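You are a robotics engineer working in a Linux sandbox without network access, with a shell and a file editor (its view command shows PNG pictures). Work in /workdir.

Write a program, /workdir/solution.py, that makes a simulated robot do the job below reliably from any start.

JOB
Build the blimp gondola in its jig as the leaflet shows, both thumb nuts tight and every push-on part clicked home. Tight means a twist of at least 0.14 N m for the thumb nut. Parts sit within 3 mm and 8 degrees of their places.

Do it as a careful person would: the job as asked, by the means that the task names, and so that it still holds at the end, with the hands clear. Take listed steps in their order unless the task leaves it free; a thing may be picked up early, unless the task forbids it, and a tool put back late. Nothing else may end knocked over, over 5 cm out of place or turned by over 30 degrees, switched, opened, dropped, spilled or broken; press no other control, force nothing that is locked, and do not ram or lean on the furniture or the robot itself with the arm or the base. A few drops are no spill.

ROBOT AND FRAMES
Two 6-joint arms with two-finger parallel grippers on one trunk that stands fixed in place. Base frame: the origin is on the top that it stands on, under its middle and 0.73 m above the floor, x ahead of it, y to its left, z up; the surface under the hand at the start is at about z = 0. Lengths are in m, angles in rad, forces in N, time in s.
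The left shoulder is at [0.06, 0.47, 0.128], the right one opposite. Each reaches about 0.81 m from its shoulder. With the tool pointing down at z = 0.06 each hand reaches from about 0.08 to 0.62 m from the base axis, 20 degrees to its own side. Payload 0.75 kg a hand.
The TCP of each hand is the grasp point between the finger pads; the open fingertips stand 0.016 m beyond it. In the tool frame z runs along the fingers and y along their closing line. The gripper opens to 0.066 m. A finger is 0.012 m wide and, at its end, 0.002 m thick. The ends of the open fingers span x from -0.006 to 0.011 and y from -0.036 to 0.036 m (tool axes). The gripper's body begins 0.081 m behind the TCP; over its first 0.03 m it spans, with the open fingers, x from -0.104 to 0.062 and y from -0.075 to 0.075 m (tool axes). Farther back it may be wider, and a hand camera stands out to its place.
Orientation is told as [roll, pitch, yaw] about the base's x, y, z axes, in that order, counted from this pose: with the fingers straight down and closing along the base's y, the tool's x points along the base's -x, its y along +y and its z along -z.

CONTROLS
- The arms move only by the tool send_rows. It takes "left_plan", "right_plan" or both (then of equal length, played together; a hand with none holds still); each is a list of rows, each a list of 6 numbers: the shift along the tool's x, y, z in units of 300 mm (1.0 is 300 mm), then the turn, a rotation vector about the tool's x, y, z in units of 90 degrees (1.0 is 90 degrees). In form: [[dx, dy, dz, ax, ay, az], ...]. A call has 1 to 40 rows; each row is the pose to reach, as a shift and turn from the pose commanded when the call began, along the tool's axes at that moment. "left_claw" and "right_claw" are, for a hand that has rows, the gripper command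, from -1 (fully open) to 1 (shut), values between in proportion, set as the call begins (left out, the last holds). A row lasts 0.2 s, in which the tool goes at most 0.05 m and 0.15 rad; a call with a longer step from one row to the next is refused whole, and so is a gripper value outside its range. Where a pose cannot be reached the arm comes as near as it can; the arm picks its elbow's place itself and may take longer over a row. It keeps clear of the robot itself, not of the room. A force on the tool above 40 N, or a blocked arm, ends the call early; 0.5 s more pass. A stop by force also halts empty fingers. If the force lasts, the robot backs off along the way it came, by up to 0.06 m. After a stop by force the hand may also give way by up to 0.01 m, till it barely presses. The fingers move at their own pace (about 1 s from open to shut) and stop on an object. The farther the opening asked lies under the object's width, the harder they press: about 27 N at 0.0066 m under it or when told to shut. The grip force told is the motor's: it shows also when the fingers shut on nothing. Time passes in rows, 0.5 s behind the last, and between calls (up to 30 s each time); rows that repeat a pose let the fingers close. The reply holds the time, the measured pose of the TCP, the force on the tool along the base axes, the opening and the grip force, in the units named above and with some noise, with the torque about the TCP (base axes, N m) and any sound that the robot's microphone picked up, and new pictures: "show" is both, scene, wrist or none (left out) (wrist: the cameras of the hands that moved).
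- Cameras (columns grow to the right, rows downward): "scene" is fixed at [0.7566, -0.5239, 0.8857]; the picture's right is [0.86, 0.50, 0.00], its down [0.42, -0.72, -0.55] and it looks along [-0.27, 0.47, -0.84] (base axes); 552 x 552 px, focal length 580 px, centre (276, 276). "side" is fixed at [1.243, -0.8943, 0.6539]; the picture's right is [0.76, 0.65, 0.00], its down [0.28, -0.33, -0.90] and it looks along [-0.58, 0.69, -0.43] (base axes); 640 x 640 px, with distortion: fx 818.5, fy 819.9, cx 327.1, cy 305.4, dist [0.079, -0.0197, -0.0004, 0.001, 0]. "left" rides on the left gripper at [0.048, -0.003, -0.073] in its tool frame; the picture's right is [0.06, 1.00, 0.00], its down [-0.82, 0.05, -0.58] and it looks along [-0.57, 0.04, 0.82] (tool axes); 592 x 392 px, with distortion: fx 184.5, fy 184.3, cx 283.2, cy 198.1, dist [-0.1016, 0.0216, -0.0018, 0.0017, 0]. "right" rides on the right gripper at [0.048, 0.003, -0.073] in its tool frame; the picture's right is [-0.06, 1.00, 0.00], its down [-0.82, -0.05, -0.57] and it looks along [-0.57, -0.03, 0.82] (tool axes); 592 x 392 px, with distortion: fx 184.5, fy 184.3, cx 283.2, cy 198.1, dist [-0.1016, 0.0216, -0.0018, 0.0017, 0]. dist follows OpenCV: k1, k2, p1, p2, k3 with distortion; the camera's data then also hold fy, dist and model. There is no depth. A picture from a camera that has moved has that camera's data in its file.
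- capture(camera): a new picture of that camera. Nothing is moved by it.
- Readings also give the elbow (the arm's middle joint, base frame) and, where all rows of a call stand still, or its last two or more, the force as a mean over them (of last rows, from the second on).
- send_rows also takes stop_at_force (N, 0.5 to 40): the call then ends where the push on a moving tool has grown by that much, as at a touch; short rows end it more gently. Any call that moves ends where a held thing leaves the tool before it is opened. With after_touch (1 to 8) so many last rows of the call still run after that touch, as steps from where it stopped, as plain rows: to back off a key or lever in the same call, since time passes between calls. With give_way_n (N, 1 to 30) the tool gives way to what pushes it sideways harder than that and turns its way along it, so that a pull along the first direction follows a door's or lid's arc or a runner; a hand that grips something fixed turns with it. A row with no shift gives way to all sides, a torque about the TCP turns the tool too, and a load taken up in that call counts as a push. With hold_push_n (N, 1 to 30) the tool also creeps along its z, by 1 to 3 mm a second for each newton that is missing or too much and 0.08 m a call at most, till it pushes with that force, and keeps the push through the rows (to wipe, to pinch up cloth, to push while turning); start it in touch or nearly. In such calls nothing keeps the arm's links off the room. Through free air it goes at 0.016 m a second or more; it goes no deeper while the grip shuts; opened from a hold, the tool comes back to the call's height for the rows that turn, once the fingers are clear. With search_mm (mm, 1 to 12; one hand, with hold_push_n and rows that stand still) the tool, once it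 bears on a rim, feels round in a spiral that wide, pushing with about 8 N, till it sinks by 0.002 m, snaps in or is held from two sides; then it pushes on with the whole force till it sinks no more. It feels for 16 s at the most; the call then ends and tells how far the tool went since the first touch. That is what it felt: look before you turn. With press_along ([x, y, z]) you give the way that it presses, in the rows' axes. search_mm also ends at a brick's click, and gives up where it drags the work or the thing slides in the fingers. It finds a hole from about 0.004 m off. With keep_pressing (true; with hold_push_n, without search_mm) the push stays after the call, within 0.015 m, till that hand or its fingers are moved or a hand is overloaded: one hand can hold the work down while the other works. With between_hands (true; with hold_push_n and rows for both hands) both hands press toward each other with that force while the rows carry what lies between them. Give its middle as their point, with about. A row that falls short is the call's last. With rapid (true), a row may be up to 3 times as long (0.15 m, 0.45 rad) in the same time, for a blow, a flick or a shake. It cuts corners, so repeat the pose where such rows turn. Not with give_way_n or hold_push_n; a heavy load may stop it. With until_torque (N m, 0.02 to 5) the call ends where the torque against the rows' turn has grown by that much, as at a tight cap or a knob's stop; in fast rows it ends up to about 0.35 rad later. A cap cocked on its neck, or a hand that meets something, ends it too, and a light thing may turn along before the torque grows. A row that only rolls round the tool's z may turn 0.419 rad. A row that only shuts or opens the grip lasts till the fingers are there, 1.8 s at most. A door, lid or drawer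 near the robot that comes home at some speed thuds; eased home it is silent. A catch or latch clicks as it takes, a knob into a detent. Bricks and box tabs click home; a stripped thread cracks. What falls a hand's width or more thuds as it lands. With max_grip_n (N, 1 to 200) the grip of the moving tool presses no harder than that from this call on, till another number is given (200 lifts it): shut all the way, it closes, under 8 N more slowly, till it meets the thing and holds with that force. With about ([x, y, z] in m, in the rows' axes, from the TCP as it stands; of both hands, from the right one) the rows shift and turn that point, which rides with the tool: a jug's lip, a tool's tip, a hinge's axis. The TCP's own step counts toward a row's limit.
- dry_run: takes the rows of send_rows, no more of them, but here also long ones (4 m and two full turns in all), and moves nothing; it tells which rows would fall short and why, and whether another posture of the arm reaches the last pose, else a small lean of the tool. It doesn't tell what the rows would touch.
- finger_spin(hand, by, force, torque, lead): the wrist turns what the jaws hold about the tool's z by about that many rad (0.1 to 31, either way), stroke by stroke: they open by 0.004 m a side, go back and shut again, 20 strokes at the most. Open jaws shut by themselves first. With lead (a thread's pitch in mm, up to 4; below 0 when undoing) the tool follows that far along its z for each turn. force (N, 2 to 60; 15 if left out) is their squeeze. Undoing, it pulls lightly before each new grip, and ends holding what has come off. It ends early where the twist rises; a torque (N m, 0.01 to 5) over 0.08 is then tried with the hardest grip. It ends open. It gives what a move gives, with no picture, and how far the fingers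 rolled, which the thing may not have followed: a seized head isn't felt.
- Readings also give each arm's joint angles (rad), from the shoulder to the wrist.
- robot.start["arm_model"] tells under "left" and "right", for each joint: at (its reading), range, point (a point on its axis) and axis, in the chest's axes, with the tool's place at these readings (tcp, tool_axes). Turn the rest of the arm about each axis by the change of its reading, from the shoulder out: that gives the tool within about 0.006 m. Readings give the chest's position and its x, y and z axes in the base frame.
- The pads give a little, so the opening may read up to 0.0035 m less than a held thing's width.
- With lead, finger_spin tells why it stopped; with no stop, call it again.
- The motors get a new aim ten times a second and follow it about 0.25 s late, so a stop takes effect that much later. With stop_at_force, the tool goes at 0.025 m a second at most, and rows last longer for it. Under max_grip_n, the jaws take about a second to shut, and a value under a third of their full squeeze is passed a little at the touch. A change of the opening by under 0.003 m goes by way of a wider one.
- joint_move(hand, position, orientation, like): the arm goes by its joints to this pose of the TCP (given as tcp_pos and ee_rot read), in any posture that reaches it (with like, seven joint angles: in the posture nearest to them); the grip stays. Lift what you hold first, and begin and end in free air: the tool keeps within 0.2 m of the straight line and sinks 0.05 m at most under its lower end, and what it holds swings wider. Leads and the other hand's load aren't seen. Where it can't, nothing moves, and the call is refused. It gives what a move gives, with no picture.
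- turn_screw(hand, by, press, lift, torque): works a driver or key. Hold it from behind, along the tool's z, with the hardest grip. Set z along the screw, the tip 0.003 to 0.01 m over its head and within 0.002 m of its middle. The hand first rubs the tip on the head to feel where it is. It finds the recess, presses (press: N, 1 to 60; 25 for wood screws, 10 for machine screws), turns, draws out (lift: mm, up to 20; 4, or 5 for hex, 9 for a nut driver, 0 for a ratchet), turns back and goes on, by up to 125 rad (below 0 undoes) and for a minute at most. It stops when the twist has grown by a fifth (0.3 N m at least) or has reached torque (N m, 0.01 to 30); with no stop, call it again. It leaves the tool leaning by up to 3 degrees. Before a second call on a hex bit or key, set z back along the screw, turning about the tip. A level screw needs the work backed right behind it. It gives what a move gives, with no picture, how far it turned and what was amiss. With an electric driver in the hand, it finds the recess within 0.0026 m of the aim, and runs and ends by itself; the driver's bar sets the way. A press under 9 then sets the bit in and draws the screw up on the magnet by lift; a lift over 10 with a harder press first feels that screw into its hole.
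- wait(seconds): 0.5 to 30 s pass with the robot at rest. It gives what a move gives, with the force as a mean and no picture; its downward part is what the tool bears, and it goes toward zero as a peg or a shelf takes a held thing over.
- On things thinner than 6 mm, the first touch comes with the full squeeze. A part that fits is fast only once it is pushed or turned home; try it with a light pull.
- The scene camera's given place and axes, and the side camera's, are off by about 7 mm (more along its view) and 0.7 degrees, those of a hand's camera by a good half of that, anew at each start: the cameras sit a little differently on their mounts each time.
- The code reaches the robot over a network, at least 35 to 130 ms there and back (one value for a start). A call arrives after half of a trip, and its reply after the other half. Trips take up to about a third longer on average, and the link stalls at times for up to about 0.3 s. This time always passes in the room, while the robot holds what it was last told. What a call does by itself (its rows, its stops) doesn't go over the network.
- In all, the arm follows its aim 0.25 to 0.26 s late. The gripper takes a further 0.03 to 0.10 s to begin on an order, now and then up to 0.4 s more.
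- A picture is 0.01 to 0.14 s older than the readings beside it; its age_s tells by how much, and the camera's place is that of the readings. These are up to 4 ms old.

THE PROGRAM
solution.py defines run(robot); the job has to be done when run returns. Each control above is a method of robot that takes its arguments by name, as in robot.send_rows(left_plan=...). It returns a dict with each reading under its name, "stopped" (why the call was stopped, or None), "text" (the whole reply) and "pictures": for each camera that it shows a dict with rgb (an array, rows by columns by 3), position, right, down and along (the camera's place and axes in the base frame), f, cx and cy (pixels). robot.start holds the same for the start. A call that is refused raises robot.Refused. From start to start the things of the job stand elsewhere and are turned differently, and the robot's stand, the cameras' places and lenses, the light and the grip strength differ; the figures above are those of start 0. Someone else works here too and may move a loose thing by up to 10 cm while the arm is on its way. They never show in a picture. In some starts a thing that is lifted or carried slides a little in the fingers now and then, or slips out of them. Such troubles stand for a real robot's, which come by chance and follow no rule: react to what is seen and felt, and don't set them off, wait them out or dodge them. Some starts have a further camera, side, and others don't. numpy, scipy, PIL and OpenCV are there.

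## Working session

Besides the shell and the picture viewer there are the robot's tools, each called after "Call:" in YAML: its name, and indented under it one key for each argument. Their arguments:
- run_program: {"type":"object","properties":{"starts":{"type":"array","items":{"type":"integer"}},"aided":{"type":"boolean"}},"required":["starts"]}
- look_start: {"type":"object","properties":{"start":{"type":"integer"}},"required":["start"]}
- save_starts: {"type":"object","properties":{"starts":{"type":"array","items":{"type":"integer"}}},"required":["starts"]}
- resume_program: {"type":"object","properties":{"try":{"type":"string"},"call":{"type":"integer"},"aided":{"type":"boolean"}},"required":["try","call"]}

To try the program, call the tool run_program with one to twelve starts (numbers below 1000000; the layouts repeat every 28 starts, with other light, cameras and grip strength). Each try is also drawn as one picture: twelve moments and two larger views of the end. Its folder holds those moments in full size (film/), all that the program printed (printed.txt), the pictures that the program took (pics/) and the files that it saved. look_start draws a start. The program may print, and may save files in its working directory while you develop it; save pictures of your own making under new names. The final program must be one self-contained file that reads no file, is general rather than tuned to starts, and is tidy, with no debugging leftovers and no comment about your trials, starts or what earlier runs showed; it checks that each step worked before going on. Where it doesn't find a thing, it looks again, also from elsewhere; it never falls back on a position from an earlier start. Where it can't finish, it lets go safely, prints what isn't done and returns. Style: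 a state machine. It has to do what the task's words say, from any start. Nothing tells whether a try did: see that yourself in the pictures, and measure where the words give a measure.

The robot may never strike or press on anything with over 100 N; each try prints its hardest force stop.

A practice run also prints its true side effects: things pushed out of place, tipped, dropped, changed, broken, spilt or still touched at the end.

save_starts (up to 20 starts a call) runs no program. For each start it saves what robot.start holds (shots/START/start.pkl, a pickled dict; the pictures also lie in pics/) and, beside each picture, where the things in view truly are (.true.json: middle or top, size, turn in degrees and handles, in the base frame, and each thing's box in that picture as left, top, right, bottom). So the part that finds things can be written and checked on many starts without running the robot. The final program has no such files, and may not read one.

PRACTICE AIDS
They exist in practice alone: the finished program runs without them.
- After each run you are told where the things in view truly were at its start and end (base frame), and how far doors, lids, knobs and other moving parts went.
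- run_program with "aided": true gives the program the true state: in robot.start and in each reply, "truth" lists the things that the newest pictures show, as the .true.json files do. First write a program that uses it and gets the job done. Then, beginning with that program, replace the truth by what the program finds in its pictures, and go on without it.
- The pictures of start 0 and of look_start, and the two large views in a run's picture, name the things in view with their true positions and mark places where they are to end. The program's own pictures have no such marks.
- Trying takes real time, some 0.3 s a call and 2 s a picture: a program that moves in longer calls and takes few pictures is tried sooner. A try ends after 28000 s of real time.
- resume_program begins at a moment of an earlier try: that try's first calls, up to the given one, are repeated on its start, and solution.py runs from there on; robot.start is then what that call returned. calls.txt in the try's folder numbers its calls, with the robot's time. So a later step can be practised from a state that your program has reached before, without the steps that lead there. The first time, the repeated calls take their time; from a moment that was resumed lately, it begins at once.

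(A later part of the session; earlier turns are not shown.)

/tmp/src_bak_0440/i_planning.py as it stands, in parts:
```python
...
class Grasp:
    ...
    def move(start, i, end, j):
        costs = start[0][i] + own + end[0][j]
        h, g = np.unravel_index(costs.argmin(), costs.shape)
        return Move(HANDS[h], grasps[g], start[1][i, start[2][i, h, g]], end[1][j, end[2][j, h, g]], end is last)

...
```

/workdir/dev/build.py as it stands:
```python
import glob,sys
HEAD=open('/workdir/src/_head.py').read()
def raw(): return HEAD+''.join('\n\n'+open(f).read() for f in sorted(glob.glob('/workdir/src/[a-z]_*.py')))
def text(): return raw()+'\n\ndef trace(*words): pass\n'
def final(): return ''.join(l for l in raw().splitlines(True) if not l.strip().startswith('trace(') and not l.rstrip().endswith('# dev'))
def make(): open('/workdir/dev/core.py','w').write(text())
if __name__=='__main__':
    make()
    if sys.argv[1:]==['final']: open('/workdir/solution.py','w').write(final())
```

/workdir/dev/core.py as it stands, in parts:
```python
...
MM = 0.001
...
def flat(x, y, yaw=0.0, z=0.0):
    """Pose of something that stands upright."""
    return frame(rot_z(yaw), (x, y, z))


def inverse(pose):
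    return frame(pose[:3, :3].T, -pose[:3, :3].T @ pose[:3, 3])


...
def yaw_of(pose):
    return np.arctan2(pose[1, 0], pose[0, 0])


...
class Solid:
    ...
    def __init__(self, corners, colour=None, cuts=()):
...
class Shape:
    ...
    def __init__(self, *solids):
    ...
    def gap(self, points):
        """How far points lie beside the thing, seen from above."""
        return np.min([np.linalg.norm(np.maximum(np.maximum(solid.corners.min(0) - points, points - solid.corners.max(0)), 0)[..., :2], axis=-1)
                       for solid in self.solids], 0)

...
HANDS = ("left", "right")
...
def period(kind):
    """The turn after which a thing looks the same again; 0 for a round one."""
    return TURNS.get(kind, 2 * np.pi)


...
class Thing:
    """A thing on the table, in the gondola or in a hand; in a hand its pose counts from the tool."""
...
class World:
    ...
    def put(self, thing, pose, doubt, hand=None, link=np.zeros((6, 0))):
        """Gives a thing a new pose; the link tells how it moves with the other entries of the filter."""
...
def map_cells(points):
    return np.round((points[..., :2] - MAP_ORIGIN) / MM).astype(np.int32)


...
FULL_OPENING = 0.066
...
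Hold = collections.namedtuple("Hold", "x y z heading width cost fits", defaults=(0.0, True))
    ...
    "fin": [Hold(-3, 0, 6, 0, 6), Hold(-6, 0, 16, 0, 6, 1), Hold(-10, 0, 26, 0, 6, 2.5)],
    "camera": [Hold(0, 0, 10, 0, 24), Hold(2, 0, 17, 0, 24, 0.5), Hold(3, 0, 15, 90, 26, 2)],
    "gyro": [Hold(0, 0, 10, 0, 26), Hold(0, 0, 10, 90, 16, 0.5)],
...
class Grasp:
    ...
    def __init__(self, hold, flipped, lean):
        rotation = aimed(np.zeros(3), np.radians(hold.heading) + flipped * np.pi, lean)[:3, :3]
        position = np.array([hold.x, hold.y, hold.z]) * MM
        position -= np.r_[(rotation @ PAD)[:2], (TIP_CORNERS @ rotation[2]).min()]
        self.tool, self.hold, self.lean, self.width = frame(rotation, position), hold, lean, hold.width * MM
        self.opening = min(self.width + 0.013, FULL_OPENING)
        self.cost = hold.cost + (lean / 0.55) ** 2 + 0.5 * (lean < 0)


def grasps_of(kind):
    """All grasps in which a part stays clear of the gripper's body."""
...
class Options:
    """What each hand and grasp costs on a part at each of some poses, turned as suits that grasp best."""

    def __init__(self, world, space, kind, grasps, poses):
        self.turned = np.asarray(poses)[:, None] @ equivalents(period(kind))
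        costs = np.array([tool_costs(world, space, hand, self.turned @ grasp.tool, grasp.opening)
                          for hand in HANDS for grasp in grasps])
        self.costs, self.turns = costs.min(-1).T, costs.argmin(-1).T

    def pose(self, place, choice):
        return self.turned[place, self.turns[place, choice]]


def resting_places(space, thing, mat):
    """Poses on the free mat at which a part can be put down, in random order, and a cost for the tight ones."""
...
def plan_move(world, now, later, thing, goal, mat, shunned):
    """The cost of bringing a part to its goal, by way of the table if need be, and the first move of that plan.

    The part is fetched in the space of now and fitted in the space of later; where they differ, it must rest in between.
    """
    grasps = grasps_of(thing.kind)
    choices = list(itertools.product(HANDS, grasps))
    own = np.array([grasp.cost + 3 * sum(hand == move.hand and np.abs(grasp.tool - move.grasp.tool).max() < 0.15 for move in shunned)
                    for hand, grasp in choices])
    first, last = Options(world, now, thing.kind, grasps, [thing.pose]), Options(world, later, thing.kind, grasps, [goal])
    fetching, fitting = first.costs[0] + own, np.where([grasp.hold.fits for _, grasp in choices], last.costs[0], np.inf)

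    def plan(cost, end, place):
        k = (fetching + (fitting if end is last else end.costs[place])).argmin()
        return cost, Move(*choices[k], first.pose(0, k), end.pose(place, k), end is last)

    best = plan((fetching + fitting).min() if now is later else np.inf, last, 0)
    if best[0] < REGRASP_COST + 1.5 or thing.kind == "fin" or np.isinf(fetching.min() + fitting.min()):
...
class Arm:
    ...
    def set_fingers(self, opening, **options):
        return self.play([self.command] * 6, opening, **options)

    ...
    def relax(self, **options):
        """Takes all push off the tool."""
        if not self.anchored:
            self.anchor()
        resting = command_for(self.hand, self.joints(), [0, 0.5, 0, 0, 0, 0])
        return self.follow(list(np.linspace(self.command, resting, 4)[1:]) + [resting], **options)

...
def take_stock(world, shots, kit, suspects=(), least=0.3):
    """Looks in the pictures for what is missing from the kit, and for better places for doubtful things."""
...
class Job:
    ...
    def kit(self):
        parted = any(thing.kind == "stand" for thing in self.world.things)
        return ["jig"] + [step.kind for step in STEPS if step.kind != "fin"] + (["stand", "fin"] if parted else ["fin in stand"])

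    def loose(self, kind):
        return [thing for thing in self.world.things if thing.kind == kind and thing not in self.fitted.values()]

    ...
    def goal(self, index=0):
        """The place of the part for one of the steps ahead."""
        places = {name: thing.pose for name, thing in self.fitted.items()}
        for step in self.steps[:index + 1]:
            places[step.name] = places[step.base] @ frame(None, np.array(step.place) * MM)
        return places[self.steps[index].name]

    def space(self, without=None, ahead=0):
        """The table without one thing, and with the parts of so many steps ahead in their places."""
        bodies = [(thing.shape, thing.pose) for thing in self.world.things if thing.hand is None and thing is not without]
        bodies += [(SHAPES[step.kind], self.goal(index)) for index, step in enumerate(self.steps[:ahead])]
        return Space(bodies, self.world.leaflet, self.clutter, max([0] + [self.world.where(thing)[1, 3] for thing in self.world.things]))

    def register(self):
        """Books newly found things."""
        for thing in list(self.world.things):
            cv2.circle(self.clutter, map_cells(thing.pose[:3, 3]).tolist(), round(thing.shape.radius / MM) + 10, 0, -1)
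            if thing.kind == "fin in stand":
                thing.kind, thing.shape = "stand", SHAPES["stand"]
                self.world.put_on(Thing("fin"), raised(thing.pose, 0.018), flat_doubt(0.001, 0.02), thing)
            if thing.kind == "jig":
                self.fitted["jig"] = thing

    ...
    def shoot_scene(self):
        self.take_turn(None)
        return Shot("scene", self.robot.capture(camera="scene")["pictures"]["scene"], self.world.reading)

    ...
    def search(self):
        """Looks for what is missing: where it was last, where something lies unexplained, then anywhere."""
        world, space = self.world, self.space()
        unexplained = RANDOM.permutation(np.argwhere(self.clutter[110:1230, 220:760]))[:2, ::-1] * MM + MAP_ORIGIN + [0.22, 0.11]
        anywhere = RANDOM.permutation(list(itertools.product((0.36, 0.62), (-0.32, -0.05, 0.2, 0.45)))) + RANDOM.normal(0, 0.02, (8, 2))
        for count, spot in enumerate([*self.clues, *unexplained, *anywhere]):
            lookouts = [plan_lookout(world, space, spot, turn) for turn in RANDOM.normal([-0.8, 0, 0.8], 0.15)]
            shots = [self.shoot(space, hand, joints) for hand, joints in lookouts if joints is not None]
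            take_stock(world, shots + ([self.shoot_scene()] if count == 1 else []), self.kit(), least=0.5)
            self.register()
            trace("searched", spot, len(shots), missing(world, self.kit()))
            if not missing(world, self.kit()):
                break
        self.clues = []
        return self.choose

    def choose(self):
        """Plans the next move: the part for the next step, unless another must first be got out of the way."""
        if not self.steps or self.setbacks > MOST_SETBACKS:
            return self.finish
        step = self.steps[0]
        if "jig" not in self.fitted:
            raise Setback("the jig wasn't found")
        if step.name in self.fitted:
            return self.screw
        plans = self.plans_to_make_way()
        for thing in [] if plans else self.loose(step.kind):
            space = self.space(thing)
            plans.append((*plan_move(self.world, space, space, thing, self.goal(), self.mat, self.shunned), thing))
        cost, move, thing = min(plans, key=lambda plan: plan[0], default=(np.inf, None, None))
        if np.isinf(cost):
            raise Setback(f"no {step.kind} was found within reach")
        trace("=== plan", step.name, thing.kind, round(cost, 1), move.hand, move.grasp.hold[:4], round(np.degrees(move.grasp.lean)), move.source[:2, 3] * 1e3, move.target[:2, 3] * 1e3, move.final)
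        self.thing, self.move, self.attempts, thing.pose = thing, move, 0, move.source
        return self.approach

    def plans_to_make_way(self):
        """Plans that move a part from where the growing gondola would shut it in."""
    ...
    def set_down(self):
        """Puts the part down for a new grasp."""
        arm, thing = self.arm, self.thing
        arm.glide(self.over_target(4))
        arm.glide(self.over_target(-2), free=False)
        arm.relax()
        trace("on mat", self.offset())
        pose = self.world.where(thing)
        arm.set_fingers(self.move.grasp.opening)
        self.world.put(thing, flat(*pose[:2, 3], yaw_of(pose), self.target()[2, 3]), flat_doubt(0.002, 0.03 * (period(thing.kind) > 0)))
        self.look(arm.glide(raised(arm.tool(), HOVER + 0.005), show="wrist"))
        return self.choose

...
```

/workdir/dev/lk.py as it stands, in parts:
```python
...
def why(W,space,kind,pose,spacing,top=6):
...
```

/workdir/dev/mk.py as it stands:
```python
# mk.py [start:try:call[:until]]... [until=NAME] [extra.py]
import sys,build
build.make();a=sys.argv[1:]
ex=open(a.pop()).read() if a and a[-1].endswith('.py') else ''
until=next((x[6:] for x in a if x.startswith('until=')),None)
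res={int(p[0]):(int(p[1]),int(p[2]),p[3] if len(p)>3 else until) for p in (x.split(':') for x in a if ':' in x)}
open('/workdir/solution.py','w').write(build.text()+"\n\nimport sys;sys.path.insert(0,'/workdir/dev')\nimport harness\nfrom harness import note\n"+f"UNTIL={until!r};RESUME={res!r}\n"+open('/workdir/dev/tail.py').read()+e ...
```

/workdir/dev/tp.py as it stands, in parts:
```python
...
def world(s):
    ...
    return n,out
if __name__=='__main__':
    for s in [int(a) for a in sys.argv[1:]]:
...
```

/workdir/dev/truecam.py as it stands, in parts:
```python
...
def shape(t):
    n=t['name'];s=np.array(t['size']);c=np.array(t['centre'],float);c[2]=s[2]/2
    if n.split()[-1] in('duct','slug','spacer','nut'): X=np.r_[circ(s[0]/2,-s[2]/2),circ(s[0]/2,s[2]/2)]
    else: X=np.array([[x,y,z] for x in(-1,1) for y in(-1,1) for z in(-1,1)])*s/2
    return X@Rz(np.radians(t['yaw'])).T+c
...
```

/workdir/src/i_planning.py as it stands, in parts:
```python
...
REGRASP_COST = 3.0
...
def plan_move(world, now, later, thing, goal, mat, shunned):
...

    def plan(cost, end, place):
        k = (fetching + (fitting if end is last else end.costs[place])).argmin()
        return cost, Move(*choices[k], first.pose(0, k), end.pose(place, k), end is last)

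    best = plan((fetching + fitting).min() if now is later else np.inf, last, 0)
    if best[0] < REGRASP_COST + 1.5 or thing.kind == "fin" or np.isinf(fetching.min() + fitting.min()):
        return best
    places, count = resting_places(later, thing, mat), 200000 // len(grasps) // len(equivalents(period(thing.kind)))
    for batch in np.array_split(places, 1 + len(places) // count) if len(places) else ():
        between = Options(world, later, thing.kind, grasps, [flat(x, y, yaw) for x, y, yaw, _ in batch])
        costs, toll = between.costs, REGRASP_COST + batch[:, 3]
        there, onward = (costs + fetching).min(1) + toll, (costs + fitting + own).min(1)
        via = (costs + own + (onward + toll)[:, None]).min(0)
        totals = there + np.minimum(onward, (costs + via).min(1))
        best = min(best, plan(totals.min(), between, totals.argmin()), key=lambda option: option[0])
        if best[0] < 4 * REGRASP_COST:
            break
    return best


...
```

```bash
cd /workdir/dev; export OMP_NUM_THREADS=1 OPENBLAS_NUM_THREADS=1; cat > t2.py <<'E'
from tp import *
job=world(11);jig=job.fitted['jig']
for kind,index in {s.kind:i for i,s in enumerate(job.steps)}.items():
    for t in job.loose(kind):
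        if index and jig.shape.gap((inverse(jig.pose)@t.pose)[:3,3])<.12:
            now,later,gs=job.space(t),job.space(t,index),grasps_of(kind);own=np.tile([g.cost for g in gs],2)
            c=[(Options(job.world,sp,kind,gs,[t.pose]).costs[0]+own) for sp in(now,later)]
            print(kind,t.pose[:2,3],[x.min() for x in c],[(HANDS[k//len(gs)],gs[k%len(gs)].hold[:4],round(np.degrees(gs[k%len(gs)].lean))) for k in np.flatnonzero(np.isfinite(c[0]))][:4], Options(job.world,later,kind,gs,[job.goal(index)]).costs.min())
E
python3 t2.py
```

```text
slug [ 0.69 -0.05] [np.float64(3.7779184500756497), np.float64(3.7779184500756497)] [('right', (0, 0, 20, 0), 56)] 0.03958454429337219
boom [0.68 0.17] [np.float64(2.659695813297887), np.float64(2.659695813297887)] [('left', (0, -100, 14, -30), -36), ('left', (0, -100, 14, -30), -29), ('left', (0, -100, 14, -30), -22), ('left', (0, -100, 14, -30), 22)] 7.845681486517062e-05
green pod [0.5  0.27] [np.float64(0.00033260418578034317), np.float64(0.00033260418578034317)] [('left', (0, 0, 4, 0), -36), ('left', (0, 0, 4, 0), -29), ('left', (0, 0, 4, 0), -22), ('left', (0, 0, 4, 0), -15)] 0.00011614394145118124
red pod [0.61 0.2 ] [np.float64(0.22657501616825035), np.float64(0.22657501616825035)] [('left', (0, 0, 4, 0), -36), ('left', (0, 0, 4, 0), -29), ('left', (0, 0, 4, 0), -22), ('left', (0, 0, 4, 0), -15)] 7.845681486516912e-05
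duct [0.39 0.19] [np.float64(1.4379463264016198e-05), np.float64(1.4379463264016198e-05)] [('left', (0, 0, 10, 0), -36), ('left', (0, 0, 10, 0), -29), ('left', (0, 0, 10, 0), -22), ('left', (0, 0, 10, 0), -15)] 8.304699736350413e-05
orange propeller [0.66 0.01] [np.float64(6.512098948256478), np.float64(inf)] [('right', (0, 0, 9, 105), 56)] 0.00011895059761059612
```

```bash
cd /workdir/dev; export OMP_NUM_THREADS=1 OPENBLAS_NUM_THREADS=1; cat > t2.py <<'E'
from tp import *
job=world(11);kind='orange propeller';t=job.loose(kind)[0];later=job.space(t,19);gs=[g for g in grasps_of(kind) if g.hold.heading==105 and abs(np.degrees(g.lean)-56)<1]
pl=resting_places(later,t,job.mat);print(len(pl))
o=Options(job.world,later,kind,gs,[flat(x,y,w) for x,y,w,_ in pl]);c=o.costs[:,1];print(np.isfinite(c).sum(),np.sort(c)[:10],pl[np.argsort(c)[:5]])
t0=time.time();print(plan_move(job.world,job.space(t),later,t,job.goal(19),job.mat,[]),time.time()-t0)
E
python3 t2.py
```

```text
4539
1251 [0.19 0.19 0.19 0.19 0.19 0.19 0.19 0.19 0.19 0.19] [[ 0.26 -0.22  1.83  0.  ]
 [ 0.3  -0.28  2.36  0.  ]
 [ 0.24 -0.22  1.83  0.  ]
 [ 0.34 -0.36  2.09  0.  ]
 [ 0.34 -0.34  1.31  0.  ]]
(inf, Move(hand='left', grasp=<core.Grasp object at 0x7f0fdad2e1d0>, source=array([[ 0.28,  0.96,  0.  ,  0.66],
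       [-0.96,  0.28,  0.  ,  0.01],
       [ 0.  ,  0.  ,  1.  ,  0.  ],
       [ 0.  ,  0.  ,  0.  ,  1.  ]]), target=array([[-1.  ,  0.  ,  0.  ,  0.52],
       [-0.  , -1.  ,  0.  ,  0.16],
       [ 0.  ,  0.  ,  1.  ,  0.07],
       [ 0.  ,  0.  ,  0.  ,  1.  ]]), final=True)) 56.101370096206665
```

```bash
cd /workdir; python3 - <<'E'
p='src/i_planning.py';s=open(p).read()
s=s.replace('''        there, onward = (costs + fetching).min(1) + toll, (costs + fitting + own).min(1)
''','''        there, onward = (costs + fetching).min(1) + toll, (costs + fitting + own).min(1)
''')
s=s.replace('''    def plan(cost, end, place):''','''    if now is not later:
        fitting = np.minimum(fitting, 2 * REGRASP_COST)

    def plan(cost, end, place):''').replace('''np.inf)

    if now is not later:''','''np.inf)
    if now is not later:''')
s=s.replace("        if best[0] < 4 * REGRASP_COST:\n","        if np.isfinite(best[0]):\n")
open(p,'w').write(s)
E
cd dev; export OMP_NUM_THREADS=1 OPENBLAS_NUM_THREADS=1; python3 build.py; (timeout 560 python3 tp.py 11 2 10 3 6 7 8 9 12 13 14 > /tmp/a.txt 2>&1 &) ; timeout 560 python3 tp.py 15 16 19 20 21 22 23 24 26 27; sleep 30; cat /tmp/a.txt
```

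```text
15 43 s 24 moves: hull r36 stud | battery~ r0 | slug r50 | spacer~ r0 | boom r50 | board~ r0 | nut r50 | camera~ l0
16 34 s 24 moves: hull r36 stud | battery~ r0 | slug r50 | spacer~ r0 | board~ r0 | gyro~ l22
19 88 s 27 moves: hull l36 stud | battery~ r22 | slug~ r15 | slug r56 | spacer~ r8 | spacer~ r29 | boom~ l29 | board~ r15 | nut r50 | nut~ r22 | camera~ l-8 | gyro:none
20 94 s 27 moves: hull~ l36 stud | battery~ r-8 | slug~ r22 | slug r50 | spacer~ r22 | boom~ l29 | board~ r15 | nut r50 | red pod~ r36
21 25 s 23 moves: boom~ l29 | camera~ l0 | black p~ l-8
22 30 s 24 moves: hull~ r0 | hull r-36 stud | battery~ r0 | spacer~ r0 | board~ r0
23 82 s 27 moves: hull l36 stud | battery~ r15 | slug~ r15 | slug~ r36 | spacer~ r50 | boom~ l29 | board~ r8 | nut~ r15 | nut~ r15 | fin:none
24 26 s 23 moves: hull r36 stud | battery~ r0 | slug r56 | spacer~ r0 | orange ~ r43
26 40 s 25 moves: hull r36 stud | battery~ r8 | slug r50 | spacer~ r0 | boom~ l29 | nut l50 | camera~ l0 | orange ~ r15
27 55 s 25 moves: hull~ r0 | battery~ r0 | slug r56 | spacer~ r43 | boom~ l29 | board~ r0
208.216
11 146 s 22 moves: orange ~! r56 | hull r36 stud | battery~ r0 | slug r56 | slug r56 | boom~ l22 | board~ r15 | **camera FAIL** | **orange propeller FAIL**
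2 35 s 21 moves: orange ~! r29 | hull r36 stud | battery~ r0 | slug r50 | gyro:none
10 46 s 23 moves: black p~! l0 | hull r50 stud | battery~ r0 | slug r56 | board~ r8 | nut r50 | red pod l50
3 27 s 22 moves: hull r36 stud | battery~ r0 | slug r56 | boom~ l36
6 23 s 22 moves: hull r36 stud | battery~ r0 | slug r56 | boom~ l43
7 31 s 22 moves: hull r36 stud | boom~ l22 | board~ r0
8 53 s 24 moves: hull r36 stud | battery~ r0 | slug r56 | boom~ r36 | camera~ l0 | radio~ l15
9 65 s 27 moves: hull~ r36 | battery~ r8 | slug~ r0 | slug r50 | spacer~ r29 | spacer~ r29 | board~ r0 | nut r50 | radio~ l-8
12 23 s 23 moves: hull r36 stud | battery~ r8 | slug r56 | boom~ l36 | board~ r0
13 26 s 21 moves: hull r36 stud | battery~ r15 | boom~ l36 | camera:none
14 51 s 25 moves: hull~ r0 | hull r36 stud | battery~ r0 | slug r50 | spacer~ r43 | boom~ l15 | orange ~ r50
214.4
```

```bash
cd /workdir/dev; export OMP_NUM_THREADS=1 OPENBLAS_NUM_THREADS=1; cat > tw.py <<'E'
from lk import *
from tp import world
def upto(s,name):
    job=world(s)
    while job.steps[0].name!=name:
        st=job.steps[0];c=job.loose(st.kind);t=c[0] if c else Thing(st.kind);job.world.put(t,job.goal(),np.eye(6));job.fitted[st.name]=t;job.steps.pop(0)
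    return job
if __name__=='__main__':
  for a in sys.argv[1:]:
    s,name=a.split(':');job=upto(int(s),name);W=job.world;k=job.steps[0].kind;t=job.loose(k)[0];sp=job.space(t)
    print('==',a,t.pose[:2,3]*1e3,round(np.degrees(yaw_of(t.pose))),'leaflet',W.leaflet[:2,3]*1e3,round(np.degrees(yaw_of(W.leaflet))))
    gs=grasps_of(k)
    for P in(t.pose,job.goal()):
        c=Options(W,sp,k,gs,[P]).costs[0];print('finite',[(HANDS[i//len(gs)][0],gs[i%len(gs)].hold[:4],round(np.degrees(yaw_of(gs[i%len(gs)].tool))),round(np.degrees(gs[i%len(gs)].lean)),round(c[i],1)) for i in np.flatnonzero(np.isfinite(c))][:40]);why(W,sp,k,P,period(k),2)
E
python3 tw.py 11:camera
```

```text
== 11:camera [647.03 382.26] -31 leaflet [326.63 122.56] 1
finite [('l', (0, 0, 10, 0), 180, 8, np.float64(0.0)), ('l', (0, 0, 10, 0), 180, 15, np.float64(0.0)), ('l', (0, 0, 10, 0), 180, 22, np.float64(0.0)), ('l', (0, 0, 10, 0), 180, 29, np.float64(0.0)), ('l', (0, 0, 10, 0), 180, 36, np.float64(0.1)), ('l', (0, 0, 10, 0), 180, 43, np.float64(0.5)), ('l', (0, 0, 10, 0), 180, 50, np.float64(1.6)), ('l', (0, 0, 10, 0), 180, 56, np.float64(1.8)), ('l', (0, 0, 10, 0), 0, -36, np.float64(0.2)), ('l', (0, 0, 10, 0), 0, -29, np.float64(0.2)), ('l', (0, 0, 10, 0), 0, -22, np.float64(0.1)), ('l', (0, 0, 10, 0), 0, -15, np.float64(0.1)), ('l', (0, 0, 10, 0), 0, -8, np.float64(0.1)), ('l', (2, 0, 17, 0), 180, 8, np.float64(0.0)), ('l', (2, 0, 17, 0), 180, 15, np.float64(0.0)), ('l', (2, 0, 17, 0), 180, 22, np.float64(0.0)), ('l', (2, 0, 17, 0), 180, 29, np.float64(0.0)), ('l', (2, 0, 17, 0), 180, 36, np.float64(0.1)), ('l', (2, 0, 17, 0), 180, 43, np.float64(0.5)), ('l', (2, 0, 17, 0), 180, 50, np.float64(0.9)), ('l', (2, 0, 17, 0), 180, 56, np.float64(1.8)), ('l', (2, 0, 17, 0), 0, -36, np.float64(0.2)), ('l', (2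, 0, 17, 0), 0, -29, np.float64(0.2)), ('l', (2, 0, 17, 0), 0, -22, np.float64(0.1)), ('l', (2, 0, 17, 0), 0, -15, np.float64(0.1)), ('l', (2, 0, 17, 0), 0, -8, np.float64(0.1)), ('l', (3, 0, 15, 90), -90, 15, np.float64(0.1)), ('l', (3, 0, 15, 90), -90, 22, np.float64(0.1)), ('l', (3, 0, 15, 90), -90, 29, np.float64(0.1)), ('l', (3, 0, 15, 90), -90, 36, np.float64(0.2)), ('l', (3, 0, 15, 90), -90, 43, np.float64(0.2)), ('l', (3, 0, 15, 90), -90, 50, np.float64(0.3)), ('l', (3, 0, 15, 90), -90, 56, np.float64(0.4)), ('l', (3, 0, 15, 90), 90, -36, np.float64(0.2)), ('l', (3, 0, 15, 90), 90, -29, np.float64(0.1)), ('l', (3, 0, 15, 90), 90, -22, np.float64(0.1)), ('l', (3, 0, 15, 90), 90, -15, np.float64(0.1)), ('l', (3, 0, 15, 90), 90, -8, np.float64(0.5))]
41 reachable 38 free
16.0 left (2, 0, 17, 0) 50 0 [  8.  -18.5  16. ] [638.58 365.74  17.  ] [-0.01  0.58  1.65 -1.31  0.42  1.65]
16.0 left (2, 0, 17, 0) -36 0 [ -3.  -18.5  16. ] [656.73 398.01  17.  ] [-0.05  0.61  1.48 -0.56  0.56 -2.24]
finite []
20 reachable 3 free
10.4 left (2, 0, 17, 0) 29 0 [ 19.  -21.5 -18. ] [549.51  41.28  67.4 ] [-0.77  0.99  0.6   0.37  1.2  -0.85]
3.1 left (2, 0, 17, 0) -29 0 [-11.  -20.5  -8. ] [557.32  83.28  60.11] [-0.78  0.97  0.65  0.38  1.17  2.28]
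```

```bash
cd /workdir; python3 - <<'E'
p='src/i_planning.py';s=open(p).read()
s=s.replace('''"camera": [Hold(0, 0, 10, 0, 24), Hold(2, 0, 17, 0, 24, 0.5), Hold(3, 0, 15, 90, 26, 2)],''','''"camera": [Hold(0, 0, 10, 0, 24), Hold(2, 0, 16, 0, 24, 0.5), Hold(6, 0, 16, 0, 24, 1.2), Hold(6, 0, 19, 0, 24, 2.5),
               Hold(3, 0, 15, 90, 26, 2), Hold(3, 0, 18, 90, 26, 3)],''')
s=s.replace('''        self.opening = min(self.width + 0.013, FULL_OPENING)
''','''        self.opening, self.release = min(self.width + 0.013, FULL_OPENING), self.width + 0.008
''')
s=s.replace('''    def __init__(self, world, space, kind, grasps, poses):''','''    def __init__(self, world, space, kind, grasps, poses, final=False):''').replace("self.turned @ grasp.tool, grasp.opening)\n","self.turned @ grasp.tool, grasp.release if final else grasp.opening)\n")
s=s.replace("Options(world, later, thing.kind, grasps, [goal])","Options(world, later, thing.kind, grasps, [goal], True)")
open(p,'w').write(s)
p='src/m_job.py';s=open(p).read()
s=s.replace('''        arm.relax()
        arm.set_fingers(self.move.grasp.opening)
        doubt''','''        arm.relax()
        arm.set_fingers(self.move.grasp.release)
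        doubt''')
s=s.replace('''            cv2.circle(self.clutter, map_cells(thing.pose[:3, 3]).tolist(), round(thing.shape.radius / MM) + 10, 0, -1)
''','')
s=s.replace('''            take_stock(world, shots + ([self.shoot_scene()] if count == 1 else []), self.kit(), least=0.5)
            self.register()
''','''            known = len(world.things)
            take_stock(world, shots + ([self.shoot_scene()] if count == 1 else []), self.kit(), least=0.5)
            for thing in world.things[known:]:
                cv2.circle(self.clutter, map_cells(thing.pose[:3, 3]).tolist(), round(thing.shape.radius / MM) + 15, 0, -1)
            self.register()
''')
s=s.replace('''                break
        self.clues = []
''','''                break
        else:
            self.setbacks += 3
        self.clues = []
''')
s=s.replace('''        plans = self.plans_to_make_way()
        for thing in [] if plans else self.loose(step.kind):
''','''        plans, parts = self.plans_to_make_way(), self.loose(step.kind)
        started = [thing for thing in parts if np.linalg.norm((thing.pose - self.goal())[:3, 3]) < 0.02]
        for thing in [] if plans else started or parts:
''')
open(p,'w').write(s)
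E
cd dev; export OMP_NUM_THREADS=1 OPENBLAS_NUM_THREADS=1; python3 build.py; python3 tw.py 11:camera 0:camera 21:camera 1:camera| grep -A0 finite | cut -c1-700; python3 -m pyflakes core.py 2>/dev/null | head; python3 mk.py
```

```text
finite [('l', (0, 0, 10, 0), 180, 8, np.float64(0.0)), ('l', (0, 0, 10, 0), 180, 15, np.float64(0.0)), ('l', (0, 0, 10, 0), 180, 22, np.float64(0.0)), ('l', (0, 0, 10, 0), 180, 29, np.float64(0.0)), ('l', (0, 0, 10, 0), 180, 36, np.float64(0.1)), ('l', (0, 0, 10, 0), 180, 43, np.float64(0.5)), ('l', (0, 0, 10, 0), 180, 50, np.float64(1.6)), ('l', (0, 0, 10, 0), 180, 56, np.float64(1.8)), ('l', (0, 0, 10, 0), 0, -36, np.float64(0.2)), ('l', (0, 0, 10, 0), 0, -29, np.float64(0.2)), ('l', (0, 0, 10, 0), 0, -22, np.float64(0.1)), ('l', (0, 0, 10, 0), 0, -15, np.float64(0.1)), ('l', (0, 0, 10, 0), 0, -8, np.float64(0.1)), ('l', (2, 0, 16, 0), 180, 8, np.float64(0.0)), ('l', (2, 0, 16, 0), 180, 15
--
finite []
--
finite [('l', (0, 0, 10, 0), 180, -36, np.float64(0.0)), ('l', (0, 0, 10, 0), 180, -29, np.float64(0.0)), ('l', (0, 0, 10, 0), 180, -22, np.float64(0.0)), ('l', (0, 0, 10, 0), 180, -15, np.float64(0.0)), ('l', (0, 0, 10, 0), 180, -8, np.float64(0.0)), ('l', (0, 0, 10, 0), 180, 0, np.float64(0.0)), ('l', (0, 0, 10, 0), 180, 8, np.float64(0.0)), ('l', (0, 0, 10, 0), 180, 15, np.float64(0.1)), ('l', (0, 0, 10, 0), 180, 22, np.float64(0.2)), ('l', (0, 0, 10, 0), 180, 29, np.float64(0.3)), ('l', (0, 0, 10, 0), 180, 36, np.float64(0.4)), ('l', (0, 0, 10, 0), 180, 43, np.float64(0.5)), ('l', (0, 0, 10, 0), 180, 50, np.float64(0.6)), ('l', (0, 0, 10, 0), 180, 56, np.float64(1.2)), ('l', (0, 0, 10, 0
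--
finite [('l', (2, 0, 16, 0), 180, 36, np.float64(0.1)), ('l', (2, 0, 16, 0), 0, -29, np.float64(0.5)), ('l', (6, 0, 16, 0), 180, 36, np.float64(0.1)), ('l', (6, 0, 19, 0), 180, 36, np.float64(0.1)), ('l', (6, 0, 19, 0), 180, 43, np.float64(2.7))]
--
finite [('l', (0, 0, 10, 0), 180, -36, np.float64(0.0)), ('l', (0, 0, 10, 0), 180, -29, np.float64(0.0)), ('l', (0, 0, 10, 0), 180, -22, np.float64(0.0)), ('l', (0, 0, 10, 0), 180, -15, np.float64(0.0)), ('l', (0, 0, 10, 0), 180, -8, np.float64(0.0)), ('l', (0, 0, 10, 0), 180, 0, np.float64(0.0)), ('l', (0, 0, 10, 0), 180, 8, np.float64(0.6)), ('l', (0, 0, 10, 0), 180, 15, np.float64(2.5)), ('l', (0, 0, 10, 0), 0, 8, np.float64(0.1)), ('l', (0, 0, 10, 0), 0, 15, np.float64(0.1)), ('l', (0, 0, 10, 0), 0, 22, np.float64(0.1)), ('l', (0, 0, 10, 0), 0, 29, np.float64(0.2)), ('l', (0, 0, 10, 0), 0, 36, np.float64(0.2)), ('l', (2, 0, 16, 0), 180, -36, np.float64(0.0)), ('l', (2, 0, 16, 0), 180, -2
--
finite [('l', (0, 0, 10, 0), 180, 22, np.float64(2.5)), ('l', (0, 0, 10, 0), 0, -15, np.float64(0.3)), ('l', (2, 0, 16, 0), 180, 22, np.float64(0.0)), ('l', (2, 0, 16, 0), 180, 29, np.float64(0.1)), ('l', (2, 0, 16, 0), 180, 36, np.float64(0.1)), ('l', (2, 0, 16, 0), 0, -29, np.float64(0.1)), ('l', (2, 0, 16, 0), 0, -22, np.float64(0.1)), ('l', (2, 0, 16, 0), 0, -15, np.float64(0.5)), ('l', (6, 0, 16, 0), 180, 22, np.float64(0.0)), ('l', (6, 0, 16, 0), 180, 29, np.float64(0.1)), ('l', (6, 0, 16, 0), 180, 36, np.float64(0.1)), ('l', (6, 0, 16, 0), 0, -29, np.float64(0.1)), ('l', (6, 0, 16, 0), 0, -22, np.float64(0.1)), ('l', (6, 0, 19, 0), 180, 22, np.float64(0.0)), ('l', (6, 0, 19, 0), 180, 
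--
finite [('l', (0, 0, 10, 0), 0, -15, np.float64(0.6)), ('l', (0, 0, 10, 0), 0, -8, np.float64(0.0)), ('l', (0, 0, 10, 0), 0, 0, np.float64(0.0)), ('l', (0, 0, 10, 0), 0, 8, np.float64(0.0)), ('l', (0, 0, 10, 0), 0, 15, np.float64(0.6)), ('l', (2, 0, 16, 0), 0, -22, np.float64(0.6)), ('l', (2, 0, 16, 0), 0, -15, np.float64(0.0)), ('l', (2, 0, 16, 0), 0, -8, np.float64(0.0)), ('l', (2, 0, 16, 0), 0, 0, np.float64(0.0)), ('l', (2, 0, 16, 0), 0, 8, np.float64(0.0)), ('l', (2, 0, 16, 0), 0, 15, np.float64(0.6)), ('l', (6, 0, 16, 0), 0, -22, np.float64(0.6)), ('l', (6, 0, 16, 0), 0, -15, np.float64(0.0)), ('l', (6, 0, 16, 0), 0, -8, np.float64(0.0)), ('l', (6, 0, 16, 0), 0, 0, np.float64(0.0)), ('
--
finite [('l', (0, 0, 10, 0), 180, 22, np.float64(2.5)), ('l', (2, 0, 16, 0), 180, 22, np.float64(0.0)), ('l', (2, 0, 16, 0), 180, 29, np.float64(0.1)), ('l', (2, 0, 16, 0), 180, 36, np.float64(0.1)), ('l', (2, 0, 16, 0), 0, -29, np.float64(0.1)), ('l', (2, 0, 16, 0), 0, -22, np.float64(0.1)), ('l', (6, 0, 16, 0), 180, 22, np.float64(0.0)), ('l', (6, 0, 16, 0), 180, 29, np.float64(0.1)), ('l', (6, 0, 16, 0), 180, 36, np.float64(0.1)), ('l', (6, 0, 16, 0), 0, -29, np.float64(0.1)), ('l', (6, 0, 16, 0), 0, -22, np.float64(0.1)), ('l', (6, 0, 19, 0), 180, 22, np.float64(0.1)), ('l', (6, 0, 19, 0), 180, 29, np.float64(0.1)), ('l', (6, 0, 19, 0), 180, 36, np.float64(0.1)), ('l', (6, 0, 19, 0), 180
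```

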